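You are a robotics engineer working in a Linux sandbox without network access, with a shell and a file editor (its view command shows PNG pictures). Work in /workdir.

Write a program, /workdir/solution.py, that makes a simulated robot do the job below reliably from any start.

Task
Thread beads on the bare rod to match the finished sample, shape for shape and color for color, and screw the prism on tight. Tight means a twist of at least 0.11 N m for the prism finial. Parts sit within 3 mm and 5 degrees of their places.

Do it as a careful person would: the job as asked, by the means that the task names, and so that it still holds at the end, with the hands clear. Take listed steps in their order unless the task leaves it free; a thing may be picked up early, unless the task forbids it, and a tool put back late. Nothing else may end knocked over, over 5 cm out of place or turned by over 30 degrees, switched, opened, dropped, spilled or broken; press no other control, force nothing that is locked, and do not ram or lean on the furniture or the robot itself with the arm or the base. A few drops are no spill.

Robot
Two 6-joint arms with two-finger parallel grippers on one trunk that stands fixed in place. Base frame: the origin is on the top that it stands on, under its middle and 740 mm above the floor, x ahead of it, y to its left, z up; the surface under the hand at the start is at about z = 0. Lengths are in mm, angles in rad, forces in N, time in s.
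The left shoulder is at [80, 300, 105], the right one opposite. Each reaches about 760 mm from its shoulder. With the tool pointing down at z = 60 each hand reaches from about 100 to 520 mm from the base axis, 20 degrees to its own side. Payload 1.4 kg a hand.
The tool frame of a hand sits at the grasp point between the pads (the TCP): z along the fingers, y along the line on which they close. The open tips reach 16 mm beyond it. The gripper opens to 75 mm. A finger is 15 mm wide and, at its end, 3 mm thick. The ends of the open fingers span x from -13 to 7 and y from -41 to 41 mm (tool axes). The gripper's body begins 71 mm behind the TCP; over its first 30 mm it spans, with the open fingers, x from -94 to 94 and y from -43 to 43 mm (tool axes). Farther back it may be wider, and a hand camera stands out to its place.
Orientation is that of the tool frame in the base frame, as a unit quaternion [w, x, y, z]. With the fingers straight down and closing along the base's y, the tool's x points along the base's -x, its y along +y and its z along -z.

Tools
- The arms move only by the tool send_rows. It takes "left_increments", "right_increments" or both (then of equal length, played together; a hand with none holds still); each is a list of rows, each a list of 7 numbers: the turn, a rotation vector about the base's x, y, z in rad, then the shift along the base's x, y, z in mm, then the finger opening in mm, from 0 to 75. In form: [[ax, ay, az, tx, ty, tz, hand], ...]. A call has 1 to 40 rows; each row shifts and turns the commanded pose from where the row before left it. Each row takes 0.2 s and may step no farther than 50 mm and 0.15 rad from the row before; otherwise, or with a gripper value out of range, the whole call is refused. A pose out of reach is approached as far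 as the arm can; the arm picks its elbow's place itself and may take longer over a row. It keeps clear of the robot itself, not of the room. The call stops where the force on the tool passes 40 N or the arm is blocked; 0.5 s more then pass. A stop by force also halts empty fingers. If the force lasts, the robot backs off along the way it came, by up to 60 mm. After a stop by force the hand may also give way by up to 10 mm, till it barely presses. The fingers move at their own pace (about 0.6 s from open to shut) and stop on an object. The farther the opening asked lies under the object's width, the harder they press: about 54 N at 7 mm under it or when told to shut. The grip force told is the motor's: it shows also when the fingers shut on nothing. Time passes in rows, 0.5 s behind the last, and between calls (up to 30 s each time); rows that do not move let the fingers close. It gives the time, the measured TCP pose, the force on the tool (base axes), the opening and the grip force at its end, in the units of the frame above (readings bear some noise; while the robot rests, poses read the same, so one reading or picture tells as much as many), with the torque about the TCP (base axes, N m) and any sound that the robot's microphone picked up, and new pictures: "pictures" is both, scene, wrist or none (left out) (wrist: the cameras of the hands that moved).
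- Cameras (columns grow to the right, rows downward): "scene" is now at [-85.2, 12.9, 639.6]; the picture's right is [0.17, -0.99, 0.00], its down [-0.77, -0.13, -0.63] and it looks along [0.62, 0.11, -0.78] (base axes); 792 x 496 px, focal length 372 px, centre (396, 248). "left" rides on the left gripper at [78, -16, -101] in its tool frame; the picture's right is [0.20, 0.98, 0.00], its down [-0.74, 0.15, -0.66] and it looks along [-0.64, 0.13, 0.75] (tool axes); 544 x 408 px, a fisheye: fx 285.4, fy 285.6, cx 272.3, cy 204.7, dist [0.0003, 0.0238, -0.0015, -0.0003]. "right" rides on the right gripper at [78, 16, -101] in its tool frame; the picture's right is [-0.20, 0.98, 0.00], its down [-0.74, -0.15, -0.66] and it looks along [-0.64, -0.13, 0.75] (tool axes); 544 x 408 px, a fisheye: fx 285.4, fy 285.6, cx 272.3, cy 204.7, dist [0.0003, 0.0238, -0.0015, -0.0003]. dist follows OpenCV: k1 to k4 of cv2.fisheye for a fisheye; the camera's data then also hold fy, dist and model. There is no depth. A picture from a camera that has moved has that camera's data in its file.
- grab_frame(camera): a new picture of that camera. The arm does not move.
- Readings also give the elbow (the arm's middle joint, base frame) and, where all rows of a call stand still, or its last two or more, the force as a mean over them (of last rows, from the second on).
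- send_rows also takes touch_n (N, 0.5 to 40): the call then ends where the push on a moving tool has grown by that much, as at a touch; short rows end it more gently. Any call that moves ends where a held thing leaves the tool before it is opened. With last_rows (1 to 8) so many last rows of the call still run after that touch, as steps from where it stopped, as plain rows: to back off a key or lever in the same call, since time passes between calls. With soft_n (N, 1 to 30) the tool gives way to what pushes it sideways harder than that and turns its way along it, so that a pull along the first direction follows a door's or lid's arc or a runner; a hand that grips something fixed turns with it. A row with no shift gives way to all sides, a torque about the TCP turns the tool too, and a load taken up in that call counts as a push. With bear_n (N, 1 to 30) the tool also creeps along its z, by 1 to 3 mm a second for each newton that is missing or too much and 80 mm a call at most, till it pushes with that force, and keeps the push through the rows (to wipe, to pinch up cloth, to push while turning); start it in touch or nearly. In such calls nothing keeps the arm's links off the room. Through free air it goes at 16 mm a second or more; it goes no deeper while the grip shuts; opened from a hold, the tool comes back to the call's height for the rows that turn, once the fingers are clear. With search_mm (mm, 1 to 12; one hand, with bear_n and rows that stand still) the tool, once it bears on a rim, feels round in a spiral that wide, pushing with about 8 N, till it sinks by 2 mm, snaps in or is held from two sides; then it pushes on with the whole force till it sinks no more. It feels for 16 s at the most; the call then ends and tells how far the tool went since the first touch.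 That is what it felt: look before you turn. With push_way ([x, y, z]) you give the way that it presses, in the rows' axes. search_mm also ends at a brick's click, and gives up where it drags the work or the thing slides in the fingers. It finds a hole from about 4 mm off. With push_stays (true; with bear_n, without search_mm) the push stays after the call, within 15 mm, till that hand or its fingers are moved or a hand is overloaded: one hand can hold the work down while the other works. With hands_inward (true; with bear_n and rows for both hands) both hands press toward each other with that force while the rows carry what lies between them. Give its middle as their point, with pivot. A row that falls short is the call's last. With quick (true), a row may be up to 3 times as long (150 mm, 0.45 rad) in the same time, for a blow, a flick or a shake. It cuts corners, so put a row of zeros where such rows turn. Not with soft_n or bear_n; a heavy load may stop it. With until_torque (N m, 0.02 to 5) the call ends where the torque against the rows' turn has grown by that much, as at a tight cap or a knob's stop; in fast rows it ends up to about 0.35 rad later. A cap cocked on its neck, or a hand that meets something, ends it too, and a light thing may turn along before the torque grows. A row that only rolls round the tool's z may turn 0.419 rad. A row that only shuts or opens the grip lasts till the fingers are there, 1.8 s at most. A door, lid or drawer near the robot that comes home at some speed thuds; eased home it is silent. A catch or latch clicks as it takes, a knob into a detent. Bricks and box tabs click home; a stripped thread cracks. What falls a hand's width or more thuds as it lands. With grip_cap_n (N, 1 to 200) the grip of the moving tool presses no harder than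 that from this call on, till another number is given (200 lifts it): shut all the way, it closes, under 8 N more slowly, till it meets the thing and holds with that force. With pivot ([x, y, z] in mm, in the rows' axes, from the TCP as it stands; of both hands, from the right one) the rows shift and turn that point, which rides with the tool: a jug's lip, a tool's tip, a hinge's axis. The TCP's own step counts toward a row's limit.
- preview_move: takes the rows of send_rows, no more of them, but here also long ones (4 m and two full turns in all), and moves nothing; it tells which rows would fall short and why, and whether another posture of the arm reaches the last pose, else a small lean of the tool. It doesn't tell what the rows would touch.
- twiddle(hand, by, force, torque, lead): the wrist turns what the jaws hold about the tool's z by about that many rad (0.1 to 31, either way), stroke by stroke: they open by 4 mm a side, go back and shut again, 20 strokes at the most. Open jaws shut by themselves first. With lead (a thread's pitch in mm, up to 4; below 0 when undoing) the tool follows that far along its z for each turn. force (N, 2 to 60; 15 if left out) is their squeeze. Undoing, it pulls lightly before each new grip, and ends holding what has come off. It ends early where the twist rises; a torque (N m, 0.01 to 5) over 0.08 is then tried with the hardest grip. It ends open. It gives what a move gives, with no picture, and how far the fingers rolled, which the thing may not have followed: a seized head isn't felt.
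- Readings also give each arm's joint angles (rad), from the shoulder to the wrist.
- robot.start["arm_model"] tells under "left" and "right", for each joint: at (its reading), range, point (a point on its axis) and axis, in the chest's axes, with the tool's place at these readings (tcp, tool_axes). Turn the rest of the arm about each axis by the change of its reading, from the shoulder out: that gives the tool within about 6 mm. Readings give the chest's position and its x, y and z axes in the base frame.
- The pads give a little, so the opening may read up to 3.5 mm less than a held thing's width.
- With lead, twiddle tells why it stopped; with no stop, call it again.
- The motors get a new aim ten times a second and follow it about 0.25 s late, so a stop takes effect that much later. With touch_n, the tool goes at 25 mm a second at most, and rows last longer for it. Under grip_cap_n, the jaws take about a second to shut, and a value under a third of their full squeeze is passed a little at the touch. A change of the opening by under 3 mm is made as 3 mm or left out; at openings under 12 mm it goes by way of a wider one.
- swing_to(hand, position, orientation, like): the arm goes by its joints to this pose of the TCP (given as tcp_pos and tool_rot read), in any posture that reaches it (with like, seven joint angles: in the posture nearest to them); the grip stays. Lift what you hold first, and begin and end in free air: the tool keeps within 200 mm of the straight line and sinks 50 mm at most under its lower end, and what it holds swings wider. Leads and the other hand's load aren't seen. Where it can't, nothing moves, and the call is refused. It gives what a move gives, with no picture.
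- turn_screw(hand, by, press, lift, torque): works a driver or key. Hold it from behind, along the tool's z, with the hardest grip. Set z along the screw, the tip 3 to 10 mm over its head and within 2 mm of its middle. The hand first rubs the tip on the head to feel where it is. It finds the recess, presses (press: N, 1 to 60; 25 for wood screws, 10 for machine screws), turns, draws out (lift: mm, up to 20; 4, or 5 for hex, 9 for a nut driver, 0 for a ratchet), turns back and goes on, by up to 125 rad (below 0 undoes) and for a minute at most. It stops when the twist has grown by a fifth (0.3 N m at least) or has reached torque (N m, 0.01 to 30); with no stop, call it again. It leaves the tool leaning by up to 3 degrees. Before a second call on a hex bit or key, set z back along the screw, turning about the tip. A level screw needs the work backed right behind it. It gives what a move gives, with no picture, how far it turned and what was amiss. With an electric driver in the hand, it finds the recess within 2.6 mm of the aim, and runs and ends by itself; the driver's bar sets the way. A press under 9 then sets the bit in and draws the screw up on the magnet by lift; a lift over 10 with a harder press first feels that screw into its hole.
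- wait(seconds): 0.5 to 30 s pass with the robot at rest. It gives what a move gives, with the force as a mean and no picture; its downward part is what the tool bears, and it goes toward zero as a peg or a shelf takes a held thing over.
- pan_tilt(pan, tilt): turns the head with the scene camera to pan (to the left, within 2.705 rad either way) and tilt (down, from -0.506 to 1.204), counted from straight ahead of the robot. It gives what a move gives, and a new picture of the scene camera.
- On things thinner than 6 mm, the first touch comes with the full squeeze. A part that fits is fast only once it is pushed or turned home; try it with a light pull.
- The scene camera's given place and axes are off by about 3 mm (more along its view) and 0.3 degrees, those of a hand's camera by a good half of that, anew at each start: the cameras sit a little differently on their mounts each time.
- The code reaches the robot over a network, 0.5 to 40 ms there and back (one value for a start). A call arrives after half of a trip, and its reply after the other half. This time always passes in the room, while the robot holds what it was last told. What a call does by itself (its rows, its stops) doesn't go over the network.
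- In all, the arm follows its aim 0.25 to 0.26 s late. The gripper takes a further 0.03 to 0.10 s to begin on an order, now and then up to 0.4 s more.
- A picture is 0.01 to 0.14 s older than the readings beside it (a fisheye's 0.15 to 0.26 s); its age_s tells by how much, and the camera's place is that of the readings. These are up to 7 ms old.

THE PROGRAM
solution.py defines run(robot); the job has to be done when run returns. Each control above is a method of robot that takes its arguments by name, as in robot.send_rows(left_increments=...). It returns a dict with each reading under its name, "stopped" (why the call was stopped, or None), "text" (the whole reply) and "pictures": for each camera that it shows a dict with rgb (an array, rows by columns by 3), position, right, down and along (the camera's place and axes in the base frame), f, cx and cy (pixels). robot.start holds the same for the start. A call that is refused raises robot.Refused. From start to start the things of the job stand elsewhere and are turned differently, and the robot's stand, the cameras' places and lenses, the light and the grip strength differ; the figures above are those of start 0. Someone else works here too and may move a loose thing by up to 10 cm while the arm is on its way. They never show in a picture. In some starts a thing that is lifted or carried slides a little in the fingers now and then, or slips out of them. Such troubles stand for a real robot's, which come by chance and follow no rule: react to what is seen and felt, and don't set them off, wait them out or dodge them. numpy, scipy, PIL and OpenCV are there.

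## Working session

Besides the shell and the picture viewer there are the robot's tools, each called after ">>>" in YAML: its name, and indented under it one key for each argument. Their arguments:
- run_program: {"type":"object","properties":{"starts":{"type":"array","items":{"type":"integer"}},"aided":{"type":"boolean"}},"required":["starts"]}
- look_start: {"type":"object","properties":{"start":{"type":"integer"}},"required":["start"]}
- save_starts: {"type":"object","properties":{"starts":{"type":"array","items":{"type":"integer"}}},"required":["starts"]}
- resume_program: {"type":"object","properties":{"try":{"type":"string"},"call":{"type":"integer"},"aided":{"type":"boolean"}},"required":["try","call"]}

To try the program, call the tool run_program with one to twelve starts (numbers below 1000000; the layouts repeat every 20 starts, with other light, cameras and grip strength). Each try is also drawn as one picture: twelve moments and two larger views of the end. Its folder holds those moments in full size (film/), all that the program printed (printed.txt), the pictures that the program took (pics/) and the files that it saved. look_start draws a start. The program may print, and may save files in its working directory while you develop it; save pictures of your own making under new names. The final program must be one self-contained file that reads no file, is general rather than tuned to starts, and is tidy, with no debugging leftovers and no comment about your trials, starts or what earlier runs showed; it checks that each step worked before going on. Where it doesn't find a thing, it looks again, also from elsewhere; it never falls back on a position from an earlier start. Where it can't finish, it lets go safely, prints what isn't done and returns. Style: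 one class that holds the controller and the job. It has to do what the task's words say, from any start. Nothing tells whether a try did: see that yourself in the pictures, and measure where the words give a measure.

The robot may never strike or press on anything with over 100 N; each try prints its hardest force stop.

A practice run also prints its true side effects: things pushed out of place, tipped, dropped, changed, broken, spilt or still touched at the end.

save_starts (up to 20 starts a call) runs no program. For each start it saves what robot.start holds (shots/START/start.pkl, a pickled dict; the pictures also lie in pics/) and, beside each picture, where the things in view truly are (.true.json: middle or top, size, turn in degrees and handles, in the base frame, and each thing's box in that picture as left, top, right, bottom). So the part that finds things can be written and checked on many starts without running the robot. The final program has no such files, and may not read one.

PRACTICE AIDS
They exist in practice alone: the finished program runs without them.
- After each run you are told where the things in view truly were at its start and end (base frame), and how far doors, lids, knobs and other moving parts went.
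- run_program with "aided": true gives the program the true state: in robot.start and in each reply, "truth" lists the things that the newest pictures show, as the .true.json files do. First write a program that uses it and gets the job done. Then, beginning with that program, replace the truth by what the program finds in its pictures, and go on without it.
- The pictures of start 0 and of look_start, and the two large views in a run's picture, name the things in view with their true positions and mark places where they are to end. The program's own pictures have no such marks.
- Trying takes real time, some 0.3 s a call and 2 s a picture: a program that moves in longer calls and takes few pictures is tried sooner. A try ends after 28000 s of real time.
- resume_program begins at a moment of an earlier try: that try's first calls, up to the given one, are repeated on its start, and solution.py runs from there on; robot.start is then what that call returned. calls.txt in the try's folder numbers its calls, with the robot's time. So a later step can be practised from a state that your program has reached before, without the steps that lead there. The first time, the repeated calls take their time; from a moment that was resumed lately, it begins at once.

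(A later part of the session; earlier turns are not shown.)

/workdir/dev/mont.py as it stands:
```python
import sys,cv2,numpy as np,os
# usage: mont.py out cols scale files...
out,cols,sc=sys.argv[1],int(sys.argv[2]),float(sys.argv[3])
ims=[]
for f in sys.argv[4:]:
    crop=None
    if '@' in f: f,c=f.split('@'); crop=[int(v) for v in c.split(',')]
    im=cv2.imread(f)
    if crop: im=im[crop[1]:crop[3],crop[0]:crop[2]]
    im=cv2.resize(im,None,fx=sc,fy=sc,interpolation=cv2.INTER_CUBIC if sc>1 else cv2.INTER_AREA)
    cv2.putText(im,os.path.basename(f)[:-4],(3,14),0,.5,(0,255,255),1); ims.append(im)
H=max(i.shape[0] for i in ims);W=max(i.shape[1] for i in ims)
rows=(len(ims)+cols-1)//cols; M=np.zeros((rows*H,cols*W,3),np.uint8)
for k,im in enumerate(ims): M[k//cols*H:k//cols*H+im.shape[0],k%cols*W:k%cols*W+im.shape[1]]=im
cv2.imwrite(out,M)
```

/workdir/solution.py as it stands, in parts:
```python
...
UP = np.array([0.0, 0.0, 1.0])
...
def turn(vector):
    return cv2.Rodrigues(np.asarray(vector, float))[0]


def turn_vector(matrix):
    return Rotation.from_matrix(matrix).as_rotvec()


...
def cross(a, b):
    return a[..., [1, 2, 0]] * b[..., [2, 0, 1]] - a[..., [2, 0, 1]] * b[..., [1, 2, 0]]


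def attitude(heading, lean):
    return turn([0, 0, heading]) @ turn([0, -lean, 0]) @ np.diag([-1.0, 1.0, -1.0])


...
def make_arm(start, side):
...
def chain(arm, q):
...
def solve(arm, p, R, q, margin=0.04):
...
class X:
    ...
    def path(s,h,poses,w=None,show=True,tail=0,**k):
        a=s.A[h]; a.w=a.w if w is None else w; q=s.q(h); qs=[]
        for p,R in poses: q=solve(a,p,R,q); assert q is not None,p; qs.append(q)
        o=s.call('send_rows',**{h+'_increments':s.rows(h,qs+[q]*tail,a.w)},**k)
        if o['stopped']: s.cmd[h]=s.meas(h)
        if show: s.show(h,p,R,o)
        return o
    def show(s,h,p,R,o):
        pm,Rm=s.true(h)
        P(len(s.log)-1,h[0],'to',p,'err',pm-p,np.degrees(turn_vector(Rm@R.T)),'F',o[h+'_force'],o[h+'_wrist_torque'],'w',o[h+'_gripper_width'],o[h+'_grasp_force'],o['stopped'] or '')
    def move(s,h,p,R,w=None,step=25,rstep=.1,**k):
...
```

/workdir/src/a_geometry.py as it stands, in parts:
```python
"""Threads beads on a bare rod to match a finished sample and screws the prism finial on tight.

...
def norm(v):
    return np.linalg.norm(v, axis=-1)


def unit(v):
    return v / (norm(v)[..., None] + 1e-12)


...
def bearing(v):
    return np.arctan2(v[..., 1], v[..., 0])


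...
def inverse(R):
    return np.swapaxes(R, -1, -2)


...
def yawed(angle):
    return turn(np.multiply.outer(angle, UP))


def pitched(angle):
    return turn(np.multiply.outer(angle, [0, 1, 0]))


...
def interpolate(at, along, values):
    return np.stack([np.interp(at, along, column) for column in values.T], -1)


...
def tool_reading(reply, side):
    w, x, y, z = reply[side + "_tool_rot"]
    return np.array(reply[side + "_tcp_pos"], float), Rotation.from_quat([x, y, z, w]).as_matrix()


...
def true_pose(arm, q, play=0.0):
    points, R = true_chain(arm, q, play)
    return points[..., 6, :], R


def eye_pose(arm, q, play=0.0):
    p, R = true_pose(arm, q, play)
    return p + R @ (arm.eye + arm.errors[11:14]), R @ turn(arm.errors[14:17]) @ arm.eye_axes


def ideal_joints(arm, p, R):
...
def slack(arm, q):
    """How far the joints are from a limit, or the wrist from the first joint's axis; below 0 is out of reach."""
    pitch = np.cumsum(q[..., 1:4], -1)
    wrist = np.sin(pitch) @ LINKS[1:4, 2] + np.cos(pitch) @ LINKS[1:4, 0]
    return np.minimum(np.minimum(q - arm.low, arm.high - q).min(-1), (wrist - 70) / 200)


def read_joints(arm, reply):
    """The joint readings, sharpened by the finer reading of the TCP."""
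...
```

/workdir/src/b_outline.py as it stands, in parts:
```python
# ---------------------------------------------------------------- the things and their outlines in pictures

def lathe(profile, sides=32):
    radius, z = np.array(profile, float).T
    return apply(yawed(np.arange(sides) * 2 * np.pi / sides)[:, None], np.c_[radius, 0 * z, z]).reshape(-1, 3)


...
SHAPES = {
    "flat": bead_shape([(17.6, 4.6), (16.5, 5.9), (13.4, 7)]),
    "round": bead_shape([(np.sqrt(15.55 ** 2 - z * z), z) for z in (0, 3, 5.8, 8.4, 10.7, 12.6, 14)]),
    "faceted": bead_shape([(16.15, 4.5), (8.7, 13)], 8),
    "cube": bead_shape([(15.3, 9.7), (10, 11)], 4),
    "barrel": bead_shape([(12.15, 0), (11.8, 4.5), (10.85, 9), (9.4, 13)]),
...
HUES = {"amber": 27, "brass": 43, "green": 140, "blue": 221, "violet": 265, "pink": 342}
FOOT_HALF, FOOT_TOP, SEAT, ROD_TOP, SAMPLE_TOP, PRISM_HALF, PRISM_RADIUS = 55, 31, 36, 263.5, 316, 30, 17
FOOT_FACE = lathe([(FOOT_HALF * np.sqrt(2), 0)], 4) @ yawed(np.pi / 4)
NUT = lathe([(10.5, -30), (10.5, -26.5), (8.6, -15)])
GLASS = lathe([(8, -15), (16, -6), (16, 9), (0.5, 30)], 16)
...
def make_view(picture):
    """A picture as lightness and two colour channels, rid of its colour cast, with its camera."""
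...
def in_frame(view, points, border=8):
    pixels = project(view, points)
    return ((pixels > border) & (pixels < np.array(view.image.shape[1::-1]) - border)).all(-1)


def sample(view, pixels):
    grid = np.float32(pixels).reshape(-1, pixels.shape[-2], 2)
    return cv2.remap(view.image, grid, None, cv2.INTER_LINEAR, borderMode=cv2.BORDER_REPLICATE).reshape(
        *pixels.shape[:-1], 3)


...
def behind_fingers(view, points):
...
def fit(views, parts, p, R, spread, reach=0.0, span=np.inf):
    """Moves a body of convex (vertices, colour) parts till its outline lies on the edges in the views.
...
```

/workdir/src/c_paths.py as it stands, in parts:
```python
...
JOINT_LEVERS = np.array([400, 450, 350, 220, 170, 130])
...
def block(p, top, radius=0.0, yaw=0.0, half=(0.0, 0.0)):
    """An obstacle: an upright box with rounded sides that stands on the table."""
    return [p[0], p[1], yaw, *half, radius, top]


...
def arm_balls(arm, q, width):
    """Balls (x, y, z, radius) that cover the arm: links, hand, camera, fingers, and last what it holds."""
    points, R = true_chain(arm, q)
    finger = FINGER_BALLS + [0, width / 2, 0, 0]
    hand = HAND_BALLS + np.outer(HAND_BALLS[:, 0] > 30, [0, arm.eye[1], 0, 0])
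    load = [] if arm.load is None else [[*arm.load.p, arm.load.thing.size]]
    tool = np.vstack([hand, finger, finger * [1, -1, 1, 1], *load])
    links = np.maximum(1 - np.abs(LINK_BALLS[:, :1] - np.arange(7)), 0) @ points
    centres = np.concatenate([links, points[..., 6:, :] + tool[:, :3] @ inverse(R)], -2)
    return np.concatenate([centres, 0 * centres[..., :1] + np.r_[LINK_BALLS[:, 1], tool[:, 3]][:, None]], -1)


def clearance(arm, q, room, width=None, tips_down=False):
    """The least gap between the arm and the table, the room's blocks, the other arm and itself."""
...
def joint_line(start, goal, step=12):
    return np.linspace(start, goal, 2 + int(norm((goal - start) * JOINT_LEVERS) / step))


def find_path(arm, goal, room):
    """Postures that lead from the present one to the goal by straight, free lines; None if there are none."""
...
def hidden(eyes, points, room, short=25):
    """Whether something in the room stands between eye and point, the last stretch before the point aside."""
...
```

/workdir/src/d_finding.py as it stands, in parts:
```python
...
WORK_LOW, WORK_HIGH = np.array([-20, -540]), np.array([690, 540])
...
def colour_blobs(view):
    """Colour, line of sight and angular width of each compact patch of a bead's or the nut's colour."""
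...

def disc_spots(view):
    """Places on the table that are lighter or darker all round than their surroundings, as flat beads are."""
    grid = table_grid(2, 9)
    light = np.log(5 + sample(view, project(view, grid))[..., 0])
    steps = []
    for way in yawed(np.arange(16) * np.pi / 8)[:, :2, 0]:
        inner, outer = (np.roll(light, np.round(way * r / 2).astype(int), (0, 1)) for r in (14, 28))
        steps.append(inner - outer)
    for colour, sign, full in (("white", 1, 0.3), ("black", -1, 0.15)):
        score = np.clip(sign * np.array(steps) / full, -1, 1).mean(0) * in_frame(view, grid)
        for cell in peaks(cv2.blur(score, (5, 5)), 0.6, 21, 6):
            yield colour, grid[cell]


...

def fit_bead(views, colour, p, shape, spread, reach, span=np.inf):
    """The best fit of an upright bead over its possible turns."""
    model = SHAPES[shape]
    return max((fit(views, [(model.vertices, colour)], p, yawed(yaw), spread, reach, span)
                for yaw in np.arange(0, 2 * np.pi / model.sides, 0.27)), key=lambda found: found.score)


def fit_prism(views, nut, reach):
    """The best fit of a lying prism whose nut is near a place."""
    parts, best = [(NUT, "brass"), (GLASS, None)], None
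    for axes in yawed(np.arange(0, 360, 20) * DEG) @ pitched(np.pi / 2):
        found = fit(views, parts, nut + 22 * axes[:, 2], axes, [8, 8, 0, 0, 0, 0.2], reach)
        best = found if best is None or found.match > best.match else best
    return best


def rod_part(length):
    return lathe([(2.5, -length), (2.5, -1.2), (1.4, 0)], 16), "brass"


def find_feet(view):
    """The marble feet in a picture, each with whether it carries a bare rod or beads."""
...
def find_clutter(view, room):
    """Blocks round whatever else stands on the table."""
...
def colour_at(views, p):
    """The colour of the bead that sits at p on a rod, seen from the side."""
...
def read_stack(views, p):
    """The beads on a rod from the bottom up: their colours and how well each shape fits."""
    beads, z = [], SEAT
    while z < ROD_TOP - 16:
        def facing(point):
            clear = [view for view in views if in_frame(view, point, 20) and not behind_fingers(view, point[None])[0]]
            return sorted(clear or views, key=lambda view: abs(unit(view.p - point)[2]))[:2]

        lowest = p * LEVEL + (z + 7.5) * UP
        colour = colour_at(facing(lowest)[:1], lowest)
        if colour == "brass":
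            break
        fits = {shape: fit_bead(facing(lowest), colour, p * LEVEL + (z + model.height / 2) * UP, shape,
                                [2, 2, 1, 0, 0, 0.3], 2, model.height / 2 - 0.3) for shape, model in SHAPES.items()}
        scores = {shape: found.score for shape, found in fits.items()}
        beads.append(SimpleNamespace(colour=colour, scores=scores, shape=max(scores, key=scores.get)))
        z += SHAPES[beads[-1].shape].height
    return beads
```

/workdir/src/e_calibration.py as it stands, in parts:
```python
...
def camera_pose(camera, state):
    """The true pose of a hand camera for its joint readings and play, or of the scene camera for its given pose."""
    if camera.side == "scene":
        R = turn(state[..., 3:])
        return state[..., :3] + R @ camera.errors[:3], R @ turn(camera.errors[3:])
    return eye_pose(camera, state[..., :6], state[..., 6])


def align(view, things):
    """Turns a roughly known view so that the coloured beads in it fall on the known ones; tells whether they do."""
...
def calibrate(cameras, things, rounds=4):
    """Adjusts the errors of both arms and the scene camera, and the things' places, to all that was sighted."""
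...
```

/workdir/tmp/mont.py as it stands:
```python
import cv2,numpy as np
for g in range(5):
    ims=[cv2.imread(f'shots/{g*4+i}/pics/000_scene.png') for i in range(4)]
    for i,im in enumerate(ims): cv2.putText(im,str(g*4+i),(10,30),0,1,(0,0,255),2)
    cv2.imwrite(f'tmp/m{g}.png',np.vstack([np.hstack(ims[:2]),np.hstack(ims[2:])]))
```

```bash
cd /workdir; python3 - <<'E'
s=open('src/d_finding.py').read()
a=s.index('def fit_bead'); b=s.index('def fit_prism')
s=s[:a]+'''def shapes_of(colour):
    return list(SHAPES) if colour in HUES else ["flat"]


def fit_bead(views, colour, base, shape, spread, reach, from_above):
    """The best fit of a bead that stands upright on a point, over its possible turns."""
    model = SHAPES[shape]
    vertices = LIT_RIM if colour == "white" and from_above else model.vertices
    return max((fit(views, [(vertices, colour)], base + model.height / 2 * UP, yawed(yaw), [*spread, 0, 0, 0.3], reach,
                    np.inf if from_above else model.height / 2 - 0.3)
                for yaw in np.arange(0, 2 * np.pi / model.sides, 0.27)), key=lambda found: found.score)


'''+s[b:]
a=s.index('def fit_prism'); b=s.index('def rod_part')
s=s[:a]+'''def fit_prism(view, nut, reach):
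    """The best fit of a lying prism whose nut is near a place."""
    return max((fit([view], [(NUT, "brass"), (GLASS, None)], nut - NUT_MIDDLE * axes[:, 2], axes, [3, 3, 3, 0, 0, 0.2], reach)
                for axes in yawed(np.arange(0, 360, 15) * DEG) @ pitched(np.pi / 2)), key=lambda found: found.match)


'''+s[b:]
a=s.index('        fits = {shape: fit_bead(facing'); b=s.index('        beads.append(')
s=s[:a]+'''        scores = {shape: fit_bead(facing(lowest), colour, p * LEVEL + z * UP, shape, [2, 2, 1], 2, False).score
                  for shape in shapes_of(colour)}
'''+s[b:]
s=s.replace("colour_at(facing(lowest)[:1], lowest)","colour_at(facing(lowest), lowest)")
s=s.replace('''def disc_spots''','''def landing(view, way, z):
    return view.p + way * (z - view.p[2]) / min(way[2], -1e-3)


def disc_spots''')
open('src/d_finding.py','w').write(s)
s=open('src/b_outline.py').read()
s=s.replace("GLASS = ","NUT_MIDDLE = -22\nLIT_RIM = lathe([(17.1, 5.2)])\nGLASS = ")
open('src/b_outline.py','w').write(s)
s=open('src/c_paths.py').read()
s=s.replace("arm.load.thing.size","arm.load.size")
open('src/c_paths.py','w').write(s)
E
cat > src/f_job.py <<'E'
# ---------------------------------------------------------------- the job

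PARKED = np.array([1.3, -0.2, 1.4, 0.8, 0, 0])
PAD = np.array([0.0, 0.0, 7.0])
TIP_CORNERS = np.array([[7, 0, 16], [-2, 0, 16]])
LIFT = 60
TIGHT = 0.18


def make_thing(kind, colour, p, R=np.eye(3)):
    return SimpleNamespace(kind=kind, colour=colour, shape="flat" if colour not in HUES else "faceted", p=p, R=R,
                           sights={}, fits={}, scores={}, faith=0)


def length_of(thing):
    return 2 * PRISM_HALF if thing.kind == "prism" else SHAPES[thing.shape].height


def width_of(thing):
    return 2 * PRISM_RADIUS if thing.kind == "prism" else SHAPES[thing.shape].width


def lying(thing):
    return abs(thing.R[2, 2]) < 0.7


def rest_height(thing):
    return (width_of(thing) if lying(thing) else length_of(thing)) / 2


def name_of(thing):
    return "the prism" if thing.colour == "brass" else f"the {thing.shape} {thing.colour} bead"


def pose_on_rod(load, heading, tip, gap):
    """The tool pose that holds the load upright with its lower end this far over the rod's tip."""
    axis = load.R[:, 2]
    R = attitude(heading, np.arctan2(-axis[0], -axis[2]))
    R = turn(np.cross(R @ axis, UP)) @ R
    return tip + np.multiply.outer(gap + length_of(load.thing) / 2, UP) - R @ load.p, R


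class BeadThreader:
    def __init__(self, robot):
        self.robot = robot
        self.arms = [make_arm(robot.start, side) for side in ("left", "right")]
        self.head = SimpleNamespace(side="scene", errors=np.zeros(6))
        self.random = np.random.default_rng(0)
        self.reply = self.rod = self.sample = None
        self.loose, self.former, self.clutter, self.pattern, self.stack = [], [], [], [], []
        self.prism_on = self.tight = False
        self.read(robot.start)

    # ------------------------------------------------------------ moving

    def read(self, reply):
        self.reply = reply
        for arm in self.arms:
            q = read_joints(arm, reply)
            arm.play = np.clip(arm.play - (q[0] - arm.q[0]), -BACKLASH, BACKLASH)
            arm.q, arm.width = q, reply[arm.side + "_gripper_width"]
            arm.p, arm.R = true_pose(arm, q, arm.play)

    def other(self, arm):
        return self.arms[arm is self.arms[0]]

    def send(self, arm, postures, **options):
        """Sends a row for each posture and tells whether all of them ran."""
        points, _, axes = chain(arm, np.reshape(postures, (-1, 6)))
        for first in range(0, len(axes), 40):
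            rows = []
            for p, R in zip(points[first:first + 40, 6], axes[first:first + 40]):
                rows.append(np.r_[turn_vector(R @ arm.aim[1].T), p - arm.aim[0], arm.opening].tolist())
                arm.aim = p, R
            self.read(self.robot.send_rows(**{arm.side + "_increments": rows}, **options))
            cut_short = self.reply["stopped"] or "out of reach" in self.reply["text"]
            if cut_short:
                arm.aim = tool_reading(self.reply, arm.side)
            if arm.load is not None and (arm.width < 0.4 * width_of(arm.load.thing) or "left the tool" in self.reply["text"]):
                lost, arm.load = arm.load.thing, None
                raise RuntimeError(f"{name_of(lost)} left the fingers")
            if cut_short:
                return False
        return True

    def trim(self, arm, shift_gain, turn_gain=0.0):
        """Makes the next rows take up a share of what the soft joints trail their command by."""
        (p, R), (at, axes) = arm.aim, tool_reading(self.reply, arm.side)
        arm.aim = p + shift_gain * np.clip(at - p, -12, 12), turn(turn_gain * np.clip(turn_vector(axes @ R.T), -0.04, 0.04)) @ R

    def follow(self, arm, postures, pace, **options):
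        """Runs through closely spaced postures at up to pace mm a row, easing in and out."""
        points, _, R = chain(arm, postures)
        turned = np.maximum(norm(turn_vector(R[1:] @ inverse(R[:-1]))), np.abs(np.diff(postures, axis=0)).max(1))
        along = np.r_[0, np.cumsum(np.maximum(norm(np.diff(points[:, 6], axis=0)), 300 * turned) + 1e-6)]
        count = int(np.ceil(along[-1] / pace)) + 3
        steps = np.minimum(np.minimum(np.arange(count) + 1, count - np.arange(count)), 4)
        return self.send(arm, interpolate(np.cumsum(steps) / steps.sum() * along[-1], along, postures), **options)

    def glide(self, arm, p, R, pace=20):
        share = np.linspace(0, 1, 12)[:, None]
        postures = solve(arm, arm.p + share * (p - arm.p), turn(share * turn_vector(R @ arm.R.T)) @ arm.R)
        return self.follow(arm, np.clip(postures, arm.low - 0.03, arm.high + 0.03), pace)

    def settle(self, arm, p, R, tolerance, tries=5):
        for _ in range(tries):
            if norm((p - arm.p) * [1, 1, 0.6]) < tolerance:
                break
            self.trim(arm, 0.8, 0.3)
            self.send(arm, solve(arm, p, R))
        return norm(p - arm.p)

    def travel(self, arm, goal):
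        for _ in range(4):
            if norm((goal - arm.q) * JOINT_LEVERS) < 25:
                return
            path = find_path(arm, goal, self.room(arm))
            if path is None:
                break
            self.trim(arm, 0.4, 0.4)
            self.follow(arm, np.vstack([joint_line(a, b) for a, b in zip([arm.q] + path, path)]), 40)
        raise RuntimeError(f"the {arm.side} arm found no free way")

    def park(self, *arms):
        for arm in arms:
            self.travel(arm, PARKED * [np.sign(arm.base[1]), 1, 1, 1, 1, 1])

    def grip(self, arm, opening, force=200):
        arm.opening = float(opening)
        self.read(self.robot.send_rows(**{arm.side + "_increments": [[0] * 6 + [arm.opening]]}, grip_cap_n=force))

    # ------------------------------------------------------------ the room as it is known

    def stack_top(self):
        return SEAT + sum(length_of(bead) for bead in self.stack)

    def room(self, mover=None, without=None):
        blocks = [block((0, 0), 700, 32), block((0, 0), 90, 48), block((0, 0), 30, 60)] + self.clutter
        for thing in self.loose:
            if thing is not without:
                half = (PRISM_HALF - PRISM_RADIUS, 0) if thing.kind == "prism" else (0, 0)
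                blocks.append(block(thing.p, thing.p[2] + rest_height(thing), 17, bearing(thing.R[:, 2]), half))
        for stand in filter(None, (self.rod, self.sample)):
            blocks.append(block(stand.p, FOOT_TOP, 0, bearing(stand.R[:, 0]), (FOOT_HALF, FOOT_HALF)))
            if stand is not without:
                top = SAMPLE_TOP if stand is self.sample or self.prism_on else self.stack_top()
                blocks += [block(stand.p, top, 17), block(stand.p, ROD_TOP, 3)]
        balls = [arm_balls(arm, arm.q, arm.width) for arm in self.arms if arm is not mover]
        return SimpleNamespace(blocks=blocks, balls=np.vstack(balls))

    def floor_at(self, p):
        on_foot = any(np.abs((p - stand.p) @ stand.R)[:2].max() < FOOT_HALF for stand in (self.rod, self.sample))
        return FOOT_TOP if on_foot else 0

    def retire(self, thing):
        """Keeps the sightings of a thing that leaves its place, for they still tell about the cameras."""
        if len(thing.sights) > 1:
            self.former.append(SimpleNamespace(p=thing.p, sights=thing.sights))
        thing.sights = {}

    def forget(self, thing):
        self.retire(thing)
        self.loose = [other for other in self.loose if other is not thing]

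    # ------------------------------------------------------------ seeing

    def look(self, *cameras):
        self.read(self.robot.wait(seconds=0.5))
        views = []
        for camera in cameras:
            view = make_view(self.robot.grab_frame(camera=camera.side)["pictures"][camera.side])
            scene = camera is self.head
            view.camera, view.key = camera, "scene" if scene else (camera.side, self.reply["t"])
            view.state = np.r_[view.p, turn_vector(view.R)] if scene else np.r_[camera.q, camera.play]
            self.place_view(view)
            views.append(view)
        return views

    def place_view(self, view):
        view.p, view.R = camera_pose(view.camera, view.state)
        view.jaws = [(arm.p + sign * (arm.width / 2 + 1) * arm.R[:, 1], arm.R * [1, sign, 1])
                     for arm in self.arms for sign in (1, -1)]

    def adjust(self, view):
        calibrate(self.arms + [self.head], [self.rod, self.sample] + self.loose + self.former)
        self.read(self.reply)
        self.place_view(view)

    def in_sight(self, view, p, thing=None):
        return (in_frame(view, p, 18 * view.f[0] / norm(p - view.p)) and not behind_fingers(view, p[None])[0]
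                and not hidden(view.p, p, self.room(without=thing)))

    def note(self, view, thing, seen, offset=0 * UP, blur=1.0):
        doubt = blur * np.hypot(0.35 / view.f[0], 0.4 / norm(seen - view.p))
        thing.sights[view.key, round(offset[2])] = SimpleNamespace(
            side=view.camera.side, state=view.state, way=unit(seen - view.p) @ view.R, offset=offset, doubt=doubt)

    def follow_up(self, view, thing, seen):
        """Takes a thing that shows clearly beside its known place as moved."""
        if norm(np.cross(unit(seen - view.p), thing.p - view.p)) > 3.5 or not thing.sights:
            self.retire(thing)
            thing.p = landing(view, seen - view.p, thing.p[2])

    def sight_loose(self, view, thing, reach, needed, trusted=True):
        """Seeks a bead or the prism near its known place and notes where and in what shape it shows."""
        if thing.kind == "prism":
            fits, needed = {"prism": fit_prism(view, thing.p + NUT_MIDDLE * thing.R[:, 2], reach)}, 0.55 * needed
        else:
            fits = {shape: fit_bead([view], thing.colour, thing.p - SHAPES[shape].height / 2 * UP, shape, [3, 3, 3], reach, True)
                    for shape in shapes_of(thing.colour)}
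        found = max(fits.values(), key=lambda found: found.score)
        if found.match < needed:
            return False
        thing.fits[view.key] = (view.f[0] / norm(thing.p - view.p) * found.match) ** 3, fits
        weights, all_fits = zip(*thing.fits.values())
        thing.scores = {shape: np.average([f[shape].score for f in all_fits], weights=weights) for shape in fits}
        thing.shape = max(fits, key=thing.scores.get)
        thing.R = all_fits[np.argmax(weights)][thing.shape].R
        thing.p = thing.p * LEVEL + (self.floor_at(thing.p) + rest_height(thing)) * UP
        if trusted:
            self.follow_up(view, thing, found.p)
        self.note(view, thing, found.p, blur=4 if thing.kind == "prism" else 0.9 / found.match)
        return True

    def sight_stand(self, view, stand, reach, trusted=True):
        """Notes where a stand's foot and top show; tells whether its foot did."""
        foot = fit([view], [(FOOT_FACE, "white")], stand.p, stand.R, [3, 3, 3, 0, 0, 0.1], reach)
        seen = self.in_sight(view, stand.p, stand) and foot.match > 0.5
        if seen:
            if trusted:
                self.follow_up(view, stand, foot.p)
                stand.R = foot.R
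            self.note(view, stand, foot.p)
        if stand is self.sample:
            top, part = SAMPLE_TOP - PRISM_HALF + NUT_MIDDLE, (NUT - NUT_MIDDLE * UP, "brass")
        else:
            top, part = ROD_TOP, rod_part(25)
        offset = (top - FOOT_TOP) * UP
        if (stand is self.sample or self.stack_top() < ROD_TOP - 30) and self.in_sight(view, stand.p + offset, stand):
            found = fit([view], [part], stand.p + offset, stand.R, [3, 3, 3, 0, 0, 0], reach)
            if found.match > 0.55 and view.camera is not self.head:
                self.note(view, stand, found.p, offset, 1.5)
        return seen

    def candidates(self, view):
        spots = list(disc_spots(view))
        for colour, way, width in colour_blobs(view):
            p = landing(view, way, 13 + self.floor_at(landing(view, way, 13 + FOOT_TOP)))
            if 11 < width * norm(p - view.p) < (28 if colour == "brass" else 42):
                spots.append((colour, p))
        for colour, p in spots:
            known = any(norm(p - thing.p) < (32 if thing.kind == "prism" else 24) for thing in self.loose)
            steep = unit(view.p - p)[2] > 0.45
            if steep and not known and (WORK_LOW < p[:2]).all() and (p[:2] < WORK_HIGH).all() and self.in_sight(view, p):
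                yield make_thing("prism", colour, p - NUT_MIDDLE * UP) if colour == "brass" else make_thing("bead", colour, p)

    def survey(self, view):
        """Brings what is known of the room, the arms and the cameras up to date with a picture."""
        for stand in (self.rod, self.sample):
            self.sight_stand(view, stand, 6)
        for thing in self.loose:
            if self.in_sight(view, thing.p, thing) and (view.camera is self.head or norm(thing.p - view.p) < 520):
                seen = self.sight_loose(view, thing, 7, 0.55)
                thing.faith = min(thing.faith + (1 if seen else -1), 2)
                if thing.faith < 0:
                    self.forget(thing)
        self.adjust(view)
        for thing in self.candidates(view):
            if self.sight_loose(view, thing, 8, 0.8 if view.camera is self.head else 0.7):
                self.loose.append(thing)

    def find_stands(self, view):
        """Finds the sample and the rod where they are not yet known, or no longer stand."""
        feet = find_feet(view)
        if self.sample is None or self.rod is None:
            self.sample = next((make_thing("stand", None, f.p, f.R) for f in feet if f.beaded and not f.bare), self.sample)
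            self.rod = next((make_thing("stand", None, f.p, f.R) for f in feet if f.bare), self.rod)
        else:
            feet = [foot for foot in feet if foot.match > 0.65]
            apart = np.array([[norm(foot.p - stand.p) for foot in feet] for stand in (self.rod, self.sample)])
            for i, j in zip(*linear_sum_assignment(np.minimum(apart, 150))):
                if apart[i, j] < 150:
                    stand = (self.rod, self.sample)[i]
                    self.follow_up(view, stand, feet[j].p)
                    stand.R = feet[j].R
        return self.sample is not None and self.rod is not None

    def overview(self):
        """Surveys the whole table from the head, with the arms out of the way."""
        self.park(*self.arms)
        for pan in (0, 0.4, -0.4):
            if norm(np.subtract(self.reply["head pan, tilt"], [pan, 0.98])) > 0.02:
                self.read(self.robot.pan_tilt(pan=pan, tilt=0.98))
            view, = self.look(self.head)
            if self.find_stands(view):
                self.clutter = []
                self.survey(view)
                self.clutter = find_clutter(view, self.room())
                return view
        raise RuntimeError("the rod or the sample is nowhere to be seen")

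    def vantages(self, arm, target, distances, elevations, margin, subject=None, roll=0.0):
        """Free postures from which the hand's camera has a point in clear sight, and the camera's place in each."""
        uniform, count = self.random.uniform, 1200
        heading, down = bearing(target - arm.base) + uniform(-1.5, 1.5, count), uniform(*elevations, count) * DEG
        way = attitude(heading, np.pi / 2 - down)[..., 2]
        eyes = target - uniform(*distances, (count, 1)) * way
        R = turn(way * uniform(-roll, roll, (count, 1))) @ attitude(heading, uniform(58, 75, count) * DEG - down)
        q = solve(arm, eyes - R @ arm.eye, R)
        reached = slack(arm, q) > 0.05
        q, eyes = q[reached], eyes[reached]
        good = (clearance(arm, q, self.room(arm), 75) > margin) & ~hidden(eyes, target, self.room(arm, subject))
        return q[good], eyes[good]

    def look_from(self, arm, q):
        arm.opening = 75.0
        self.travel(arm, q)
        return self.look(arm)[0]

    def learn_arm(self, arm):
        """Learns an arm's errors by looking at the beads and the rod from postures that differ widely."""
        visited, aligned = [], 0
        for _ in range(14):
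            beads = np.array([thing.p for thing in self.loose if thing.colour in HUES])
            if aligned < 5:
                target = beads[self.random.choice(len(beads), 4 if aligned else 30)].mean(0)
                q, _ = self.vantages(arm, target, (230, 420), (35, 80), 35 if aligned > 1 else 60, roll=0.2 * aligned)
            else:
                q, _ = self.vantages(arm, self.rod.p * LEVEL + ROD_TOP * UP, (170, 300), (15, 45), 25, self.rod)
            if not len(q):
                continue
            eyes, axes = eye_pose(arm, q)
            local = unit(beads - eyes[:, None]) @ axes
            shown = ((local[..., 2] > 0.72) & (-0.5 < local[..., 1]) & (local[..., 1] < -0.1)).sum(1)
            novelty = np.min([norm(q - earlier) for earlier in visited], axis=0) if visited else 0
            visited.append(q[np.argmax(np.minimum(shown, 5) + 0.1 * shown + aligned * novelty)])
            view = self.look_from(arm, visited[-1])
            if aligned < 5:
                if not align(view, self.loose):
                    continue
                for thing in self.loose:
                    if thing.kind == "bead" and self.in_sight(view, thing.p, thing):
                        self.sight_loose(view, thing, 12, 0.6, trusted=False)
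                self.adjust(view)
            self.survey(view)
            aligned += 1
            if aligned == 8:
                break
        if aligned < 3:
            raise RuntimeError(f"the {arm.side} hand's camera did not recognise the beads")

    def side_views(self, arm, stand):
        """Pictures of the lower and the upper half of a stand's column."""
        views = []
        for height in (95, 205):
            target = stand.p * LEVEL + height * UP
            q, eyes = self.vantages(arm, target, (170, 380), (0, 25), 25, stand)
            if len(q):
                views.append(self.look_from(arm, q[np.argmin(norm(eyes - target) + 1.5 * (eyes - target)[:, 2])]))
                self.survey(views[-1])
        return views

    def study(self):
        """Finds the things, calibrates the arms and reads the sample."""
        for arm in self.arms:
            self.glide(arm, *true_pose(arm, PARKED * [0, 1, 1, 1, 1, 1]), 30)
        self.overview()
        if sum(thing.colour in HUES for thing in self.loose) < 3:
            raise RuntimeError("the beads are nowhere to be seen")
        views = []
        for arm in self.arms:
            self.learn_arm(arm)
            views += self.side_views(arm, self.sample)
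            self.overview()
        if not views:
            raise RuntimeError("no hand can look at the sample")
        self.pattern = read_stack(views, self.sample.p)
        print("The sample, from the bottom:", ", ".join(map(name_of, self.pattern)))

E
cat > dev/z_dev.py <<'E'


import pickle, time, os, traceback, copy
np.set_printoptions(precision=1, suppress=True, linewidth=170)
_OUT = open('out.txt', 'a')
def P(*a): print(*a, file=_OUT, flush=True)
class _Robot:
    def __init__(s, r): s.r, s.start, s.Refused, s.n, s.log, s.T = r, r.start, r.Refused, 0, [], {}; s.keep(r.start)
    def keep(s, o):
        seen = {}
        for t in o.get('truth') or []: seen.setdefault(t['name'], []).append(t)
        s.T.update(seen)
    def __getattr__(s, name):
        def call(**k):
            o = getattr(s.r, name)(**k); s.n += 1; s.keep(o)
            s.log.append((name, k, {a: (b if a != 'pictures' else list(b)) for a, b in o.items()}))
            ex = [l for l in o['text'].split('\n') if not l.startswith(('right_', 'left_', 'chest', 'head', 't:', 'left joints', 'right joints', 'taken', 'picture', 'waited'))]
            if ex and name != 'grab_frame': P(f'  [{s.n}] TEXT', ex)
            return o
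        return call
def _state(j): return {k: v for k, v in j.__dict__.items() if k not in ('robot', 'reply')}
def _wrap(name, before=None, after=None):
    f = getattr(BeadThreader, name, None)
    if f is None: return
    def g(j, *a, **k):
        if before: before(j, *a, **k)
        try: r = f(j, *a, **k)
        except RuntimeError as e:
            if not getattr(e, 'told', 0): e.told = 1; P(f'  [{j.robot.n}] !! {name}: {e}')
            raise
        if after: after(j, r, *a, **k)
        return r
    setattr(BeadThreader, name, g)
def _dump(j, tag, **extra):
    os.makedirs('st', exist_ok=True); pickle.dump(dict(state=_state(j), truth=j.robot.T, reply={k: v for k, v in j.reply.items() if k != 'pictures'}, **extra), open(f'st/{j.robot.n:04d}_{tag}.pkl', 'wb'))
def _looked(j, views, *c):
    _dump(j, 'look', views=[{k: v for k, v in vars(w).items() if k != 'image'} for w in views])
_wrap('look', after=_looked)
def _surveyed(j, r, view):
    res = []
    for t in [j.rod, j.sample] + j.loose:
        for (k, dz), s in t.sights.items():
            if k == view.key: res.append(norm(unit(t.p + s.offset - view.p) @ view.R - s.way) * view.f[0])
    P(f'[{j.robot.n}] t={j.reply["t"]:.0f} survey {view.camera.side} eye {view.p.round()} n={len(res)} res {np.sort(res)[::-1][:3]} med {np.median(res) if res else 0:.2f} loose {len(j.loose)} former {len(j.former)}')
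_wrap('survey', after=_surveyed)
def _studied(j, r):
    P('pattern', [(b.colour, b.shape, round(float(np.diff(sorted(list(b.scores.values()) + [0])[-2:])[0]), 2)) for b in j.pattern])
    P('loose', [(t.colour, t.shape, t.p.round().tolist()[:2], t.faith) for t in j.loose]); _dump(j, 'mark')
_wrap('study', after=_studied)
exec(open('/workdir/dev/hooks.py').read())
def run(robot):
    r = _Robot(robot); t0 = time.time()
    try: main(r)
    except Exception: P(traceback.format_exc()); print(traceback.format_exc()[-600:])
    finally:
        pickle.dump(r.log, open('log.pkl', 'wb')); P('calls', r.n, 'real', round(time.time() - t0), 'cpu', round(time.process_time()))
E
cat > dev/hooks.py <<'E'
def main(r):
    BeadThreader(r).study()
E
cat > dev/mk.sh <<'E'
#!/bin/sh
# mk.sh dev | final
cd /workdir; cat src/[a-y]_*.py > solution.py
[ "$1" = final ] || cat dev/z_dev.py >> solution.py
python3 -m py_compile solution.py
E
sh dev/mk.sh dev
cat > dev/fake.py <<'E'
exec(open('/workdir/dev/load.py').read())
class Fake:
    class Refused(Exception): pass
    def __init__(s,n):
        s.start=pickle.load(open(f'/workdir/shots/{n}/start.pkl','rb')); s.o=dict(s.start,stopped=None,text=''); s.A={h:make_arm(s.start,h) for h in('left','right')}; s.n=0
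    def send_rows(s,**k):
        s.o=dict(s.o); s.n+=1
        for h,a in s.A.items():
            if h+'_increments' in k:
                p,R=tool_reading(s.o,h)
                for r in k[h+'_increments']:
                    assert norm(np.array(r[:3]))<=.15 and norm(np.array(r[3:6]))<=50,r
                    p=p+r[3:6]; R=turn(r[:3])@R; s.o['t']+=.2
                x,y,z,w=Rotation.from_matrix(R).as_quat(); q=ideal_joints(a,p,R)*a.signs+UPRIGHT_READING
                s.o.update({h+'_tcp_pos':p,h+'_tool_rot':[w,x,y,z],h+'_joint angles':np.insert(q,2,0),h+'_gripper_width':r[6] or 28})
        return s.o
    def wait(s,**k): return s.o
    def pan_tilt(s,**k): return s.o
    def grab_frame(s,camera): return s.start
E
cat > tmp/a.py <<'E'
exec(open('dev/fake.py').read())
j=BeadThreader(Fake(10)); t=time.time()
try: j.study()
except RuntimeError as e: print(e)
print(time.time()-t,j.robot.n,j.reply['t'],len(j.clutter),[(t.colour,t.shape,t.p.round().tolist()) for t in j.loose])
E
python3 tmp/a.py
```

```text
the left hand's camera did not recognise the beads
3.220085382461548 18 38.0 17 [('white', 'flat', [67.0, 160.0, 7.0]), ('black', 'flat', [162.0, -251.0, 7.0]), ('amber', 'barrel', [282.0, 196.0, 13.0]), ('amber', 'cube', [196.0, 99.0, 11.0]), ('blue', 'round', [210.0, 185.0, 14.0])]
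```

>>> run_program:
  starts: [0,5,10,11]
  aided: true

```text
start 0: the program ran to its end; ended at 17 s after 7 calls; force stops 0; side effects: none; picture: runs/015_start0/film.png
truly, at the start (base frame, mm): marble foot middle [257.0, 44.0, 132.0], turned -72.0 degrees; flat onyx bead middle [380.0, 85.0, 7.0], turned 124.0 degrees; round amethyst bead middle [120.0, 86.0, 14.0], turned 9.0 degrees; flat moonstone bead middle [227.0, -191.0, 7.0], turned 5.0 degrees; faceted lapis bead middle [334.0, 191.0, 13.0], turned -133.0 degrees; cube amber bead middle [313.0, 325.0, 11.0], turned -66.0 degrees; barrel jade bead middle [412.0, 11.0, 13.0], turned -16.0 degrees; flat moonstone bead middle [362.0, 396.0, 7.0], turned -143.0 degrees; round rose quartz bead middle [305.0, -187.0, 14.0], turned 129.0 degrees; cube lapis bead middle [409.0, 184.0, 11.0], turned 44.0 degrees; faceted amethyst bead middle [474.0, -91.0, 13.0], turned -76.0 degrees; prism finial middle [144.0, 17.0, 17.0], turned -102.0 degrees; square post middle [342.0, -420.0, 14.0], turned 4.0 degrees; medium ring cone middle [262.0, -355.0, 34.0], turned -90.0 degrees; bangle bar middle [422.0, -460.0, 23.0], turned -88.0 degrees; barrel amber bead middle [273.0, 189.0, 13.0], turned -53.0 degrees
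truly, at the end (base frame, mm): marble foot middle [257.0, 44.0, 132.0], turned -72.0 degrees; flat onyx bead middle [380.0, 85.0, 7.0], turned 124.0 degrees; round amethyst bead middle [120.0, 86.0, 14.0], turned 9.0 degrees; flat moonstone bead middle [227.0, -191.0, 7.0], turned 5.0 degrees; faceted lapis bead middle [334.0, 191.0, 13.0], turned -133.0 degrees; cube amber bead middle [313.0, 325.0, 11.0], turned -66.0 degrees; barrel jade bead middle [412.0, 11.0, 13.0], turned -16.0 degrees; flat moonstone bead middle [362.0, 396.0, 7.0], turned -143.0 degrees; round rose quartz bead middle [305.0, -187.0, 14.0], turned 129.0 degrees; cube lapis bead middle [409.0, 184.0, 11.0], turned 44.0 degrees; faceted amethyst bead middle [474.0, -91.0, 13.0], turned -76.0 degrees; prism finial middle [144.0, 17.0, 17.0], turned -102.0 degrees; tall ring cone middle [192.0, -460.0, 42.0], turned -90.0 degrees; short ring cone middle [262.0, -490.0, 26.0], turned -90.0 degrees; short ring cone middle [267.0, -422.0, 26.0], turned -90.0 degrees; medium ring cone middle [192.0, -390.0, 34.0], turned -90.0 degrees
   ~^^^^^^^^^^^^
  File "solution.py", line 935, in survey
    self.adjust(view)
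    ~~~~~~~~~~~^^^^^^
  File "solution.py", line 853, in adjust
    calibrate(self.arms + [self.head], [self.rod, self.sample] + self.loose + self.former)
    ~~~~~~~~~^^^^^^^^^^^^^^^^^^^^^^^^^^^^^^^^^^^^^^^^^^^^^^^^^^^^^^^^^^^^^^^^^^^^^^^^^^^^^
  File "solution.py", line 635, in calibrate
    mean = np.r_[ERROR_MEAN, ERROR_MEAN, np.zeros(6), places[:, :2].ravel()]
                                                      ~~~~~~^^^^^^^
IndexError: too many indices for array: array is 1-dimensional, but 2 were indexed

start 5: the program ran to its end; ended at 17 s after 7 calls; force stops 0; side effects: none; picture: runs/015_start5/film.png
truly, at the start (base frame, mm): marble foot middle [378.0, -172.0, 132.0], turned 58.0 degrees; flat onyx bead middle [140.0, -85.0, 7.0], turned -12.0 degrees; round amethyst bead middle [138.0, -11.0, 14.0], turned 180.0 degrees; flat moonstone bead middle [162.0, 80.0, 7.0], turned -27.0 degrees; faceted lapis bead middle [283.0, 51.0, 13.0], turned 7.0 degrees; cube amber bead middle [80.0, 132.0, 11.0], turned -69.0 degrees; barrel jade bead middle [251.0, -48.0, 13.0], turned -105.0 degrees; flat moonstone bead middle [193.0, 294.0, 7.0], turned -167.0 degrees; round rose quartz bead middle [441.0, 57.0, 14.0], turned 110.0 degrees; cube lapis bead middle [324.0, 375.0, 11.0], turned -159.0 degrees; faceted amethyst bead middle [348.0, 61.0, 13.0], turned 140.0 degrees; prism finial middle [370.0, 206.0, 17.0], turned -75.0 degrees; bangle bar middle [372.0, -410.0, 23.0], turned -88.0 degrees; square post middle [292.0, -370.0, 14.0], turned 4.0 degrees; finished sample middle [514.0, 173.0, 158.0], turned -108.0 degrees; barrel amber bead middle [223.0, 239.0, 13.0], turned -53.0 degrees
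truly, at the end (base frame, mm): marble foot middle [378.0, -172.0, 132.0], turned 58.0 degrees; flat onyx bead middle [140.0, -85.0, 7.0], turned -12.0 degrees; round amethyst bead middle [138.0, -11.0, 14.0], turned 180.0 degrees; flat moonstone bead middle [162.0, 80.0, 7.0], turned -27.0 degrees; faceted lapis bead middle [283.0, 51.0, 13.0], turned 7.0 degrees; cube amber bead middle [80.0, 132.0, 11.0], turned -69.0 degrees; barrel jade bead middle [251.0, -48.0, 13.0], turned -105.0 degrees; flat moonstone bead middle [193.0, 294.0, 7.0], turned -167.0 degrees; round rose quartz bead middle [441.0, 57.0, 14.0], turned 110.0 degrees; cube lapis bead middle [324.0, 375.0, 11.0], turned -159.0 degrees; faceted amethyst bead middle [348.0, 61.0, 13.0], turned 140.0 degrees; prism finial middle [370.0, 206.0, 17.0], turned -75.0 degrees; short ring cone middle [212.0, -440.0, 26.0], turned -90.0 degrees; lapis bangle middle [232.0, -875.0, 8.0], turned -90.0 degrees
   ~^^^^^^^^^^^^
  File "solution.py", line 935, in survey
    self.adjust(view)
    ~~~~~~~~~~~^^^^^^
  File "solution.py", line 853, in adjust
    calibrate(self.arms + [self.head], [self.rod, self.sample] + self.loose + self.former)
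    ~~~~~~~~~^^^^^^^^^^^^^^^^^^^^^^^^^^^^^^^^^^^^^^^^^^^^^^^^^^^^^^^^^^^^^^^^^^^^^^^^^^^^^
  File "solution.py", line 635, in calibrate
    mean = np.r_[ERROR_MEAN, ERROR_MEAN, np.zeros(6), places[:, :2].ravel()]
                                                      ~~~~~~^^^^^^^
IndexError: too many indices for array: array is 1-dimensional, but 2 were indexed

start 10: the program ran to its end; ended at 17 s after 7 calls; force stops 0; side effects: none; picture: runs/015_start10/film.png
truly, at the start (base frame, mm): marble foot middle [323.0, 370.0, 132.0], turned -25.0 degrees; flat onyx bead middle [154.0, -254.0, 7.0], turned -44.0 degrees; round amethyst bead middle [282.0, -109.0, 14.0], turned -164.0 degrees; flat moonstone bead middle [479.0, -122.0, 7.0], turned -12.0 degrees; faceted lapis bead middle [203.0, 179.0, 13.0], turned 92.0 degrees; cube amber bead middle [187.0, 93.0, 11.0], turned 107.0 degrees; barrel jade bead middle [151.0, -62.0, 13.0], turned -30.0 degrees; flat moonstone bead middle [61.0, 155.0, 7.0], turned 158.0 degrees; round rose quartz bead middle [497.0, -30.0, 14.0], turned 78.0 degrees; cube lapis bead middle [354.0, 144.0, 11.0], turned -3.0 degrees; faceted amethyst bead middle [205.0, -90.0, 13.0], turned -3.0 degrees; prism finial middle [245.0, -1.0, 17.0], turned -53.0 degrees; square post middle [342.0, -420.0, 14.0], turned 4.0 degrees; medium ring cone middle [262.0, -355.0, 34.0], turned -90.0 degrees; barrel amber bead middle [273.0, 189.0, 13.0], turned -53.0 degrees; bangle bar middle [422.0, -460.0, 23.0], turned -88.0 degrees
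truly, at the end (base frame, mm): marble foot middle [323.0, 370.0, 132.0], turned -25.0 degrees; flat onyx bead middle [154.0, -254.0, 7.0], turned -44.0 degrees; round amethyst bead middle [282.0, -109.0, 14.0], turned -164.0 degrees; flat moonstone bead middle [479.0, -122.0, 7.0], turned -12.0 degrees; faceted lapis bead middle [203.0, 179.0, 13.0], turned 92.0 degrees; cube amber bead middle [187.0, 93.0, 11.0], turned 107.0 degrees; barrel jade bead middle [151.0, -62.0, 13.0], turned -30.0 degrees; flat moonstone bead middle [61.0, 155.0, 7.0], turned 158.0 degrees; round rose quartz bead middle [497.0, -30.0, 14.0], turned 78.0 degrees; cube lapis bead middle [354.0, 144.0, 11.0], turned -3.0 degrees; faceted amethyst bead middle [205.0, -90.0, 13.0], turned -3.0 degrees; prism finial middle [245.0, -1.0, 17.0], turned -53.0 degrees; short ring cone middle [262.0, -490.0, 26.0], turned -90.0 degrees; short ring cone middle [267.0, -422.0, 26.0], turned -90.0 degrees; medium ring cone middle [192.0, -390.0, 34.0], turned -90.0 degrees
Traceback (most recent call last):
  File "solution.py", line 1100, in run
    try: main(r)
         ~~~~^^^
  File "<string>", line 2, in main
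  File "solution.py", line 1074, in g
    try: r = f(j, *a, **k)
             ~^^^^^^^^^^^^
  File "solution.py", line 1037, in study
    raise RuntimeError("the beads are nowhere to be seen")
RuntimeError: the beads are nowhere to be seen

start 11: the program ran to its end; ended at 17 s after 7 calls; force stops 0; side effects: none; picture: runs/015_start11/film.png
truly, at the start (base frame, mm): marble foot middle [304.0, 40.0, 132.0], turned 76.0 degrees; flat onyx bead middle [277.0, -143.0, 7.0], turned 17.0 degrees; round amethyst bead middle [309.0, -72.0, 14.0], turned -19.0 degrees; flat moonstone bead middle [513.0, -116.0, 7.0], turned -136.0 degrees; faceted lapis bead middle [477.0, 29.0, 13.0], turned 10.0 degrees; cube amber bead middle [386.0, 329.0, 11.0], turned 19.0 degrees; barrel jade bead middle [343.0, -126.0, 13.0], turned 30.0 degrees; flat moonstone bead middle [164.0, 124.0, 7.0], turned -158.0 degrees; round rose quartz bead middle [356.0, -211.0, 14.0], turned -91.0 degrees; cube lapis bead middle [322.0, 235.0, 11.0], turned 95.0 degrees; faceted amethyst bead middle [108.0, 28.0, 13.0], turned -48.0 degrees; prism finial middle [178.0, 312.0, 17.0], turned 47.0 degrees; finished sample middle [472.0, 174.0, 158.0], turned -55.0 degrees; medium ring cone middle [312.0, -405.0, 34.0], turned -90.0 degrees; barrel amber bead middle [323.0, 139.0, 13.0], turned -53.0 degrees; square post middle [392.0, -470.0, 14.0], turned 4.0 degrees
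truly, at the end (base frame, mm): marble foot middle [304.0, 40.0, 132.0], turned 76.0 degrees; flat onyx bead middle [277.0, -143.0, 7.0], turned 17.0 degrees; round amethyst bead middle [309.0, -72.0, 14.0], turned -19.0 degrees; flat moonstone bead middle [513.0, -116.0, 7.0], turned -136.0 degrees; faceted lapis bead middle [477.0, 29.0, 13.0], turned 10.0 degrees; cube amber bead middle [386.0, 329.0, 11.0], turned 19.0 degrees; barrel jade bead middle [343.0, -126.0, 13.0], turned 30.0 degrees; flat moonstone bead middle [164.0, 124.0, 7.0], turned -158.0 degrees; round rose quartz bead middle [356.0, -211.0, 14.0], turned -91.0 degrees; cube lapis bead middle [322.0, 235.0, 11.0], turned 95.0 degrees; faceted amethyst bead middle [108.0, 28.0, 13.0], turned -48.0 degrees; prism finial middle [178.0, 312.0, 17.0], turned 47.0 degrees; medium ring cone middle [242.0, -440.0, 34.0], turned -90.0 degrees; short ring cone middle [317.0, -472.0, 26.0], turned -90.0 degrees
   ~^^^^^^^^^^^^
  File "solution.py", line 935, in survey
    self.adjust(view)
    ~~~~~~~~~~~^^^^^^
  File "solution.py", line 853, in adjust
    calibrate(self.arms + [self.head], [self.rod, self.sample] + self.loose + self.former)
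    ~~~~~~~~~^^^^^^^^^^^^^^^^^^^^^^^^^^^^^^^^^^^^^^^^^^^^^^^^^^^^^^^^^^^^^^^^^^^^^^^^^^^^^
  File "solution.py", line 635, in calibrate
    mean = np.r_[ERROR_MEAN, ERROR_MEAN, np.zeros(6), places[:, :2].ravel()]
                                                      ~~~~~~^^^^^^^
IndexError: too many indices for array: array is 1-dimensional, but 2 were indexed
```

```bash
cd /workdir; python3 dev/mont.py tmp/m.png 2 1 runs/015_start0/pics/*7_scene.png runs/015_start11/pics/*7_scene.png runs/015_start10/pics/*7_scene.png $(ls runs/015_start10/film/* | tail -1); ls runs/015_start10/film runs/015_start10/pics
```

```text
runs/015_start10/film:
00_0s.png
01_0s.png
02_7s.png
03_7s.png
04_15s.png
05_15s.png
06_16s.png
07_16s.png
08_17s.png
09_17s.png
10_17s.png
11_17s.png

runs/015_start10/pics:
000_left.json
000_left.png
000_right.json
000_right.png
000_scene.json
000_scene.png
007_scene.json
007_scene.png
009_scene.json
009_scene.png
```

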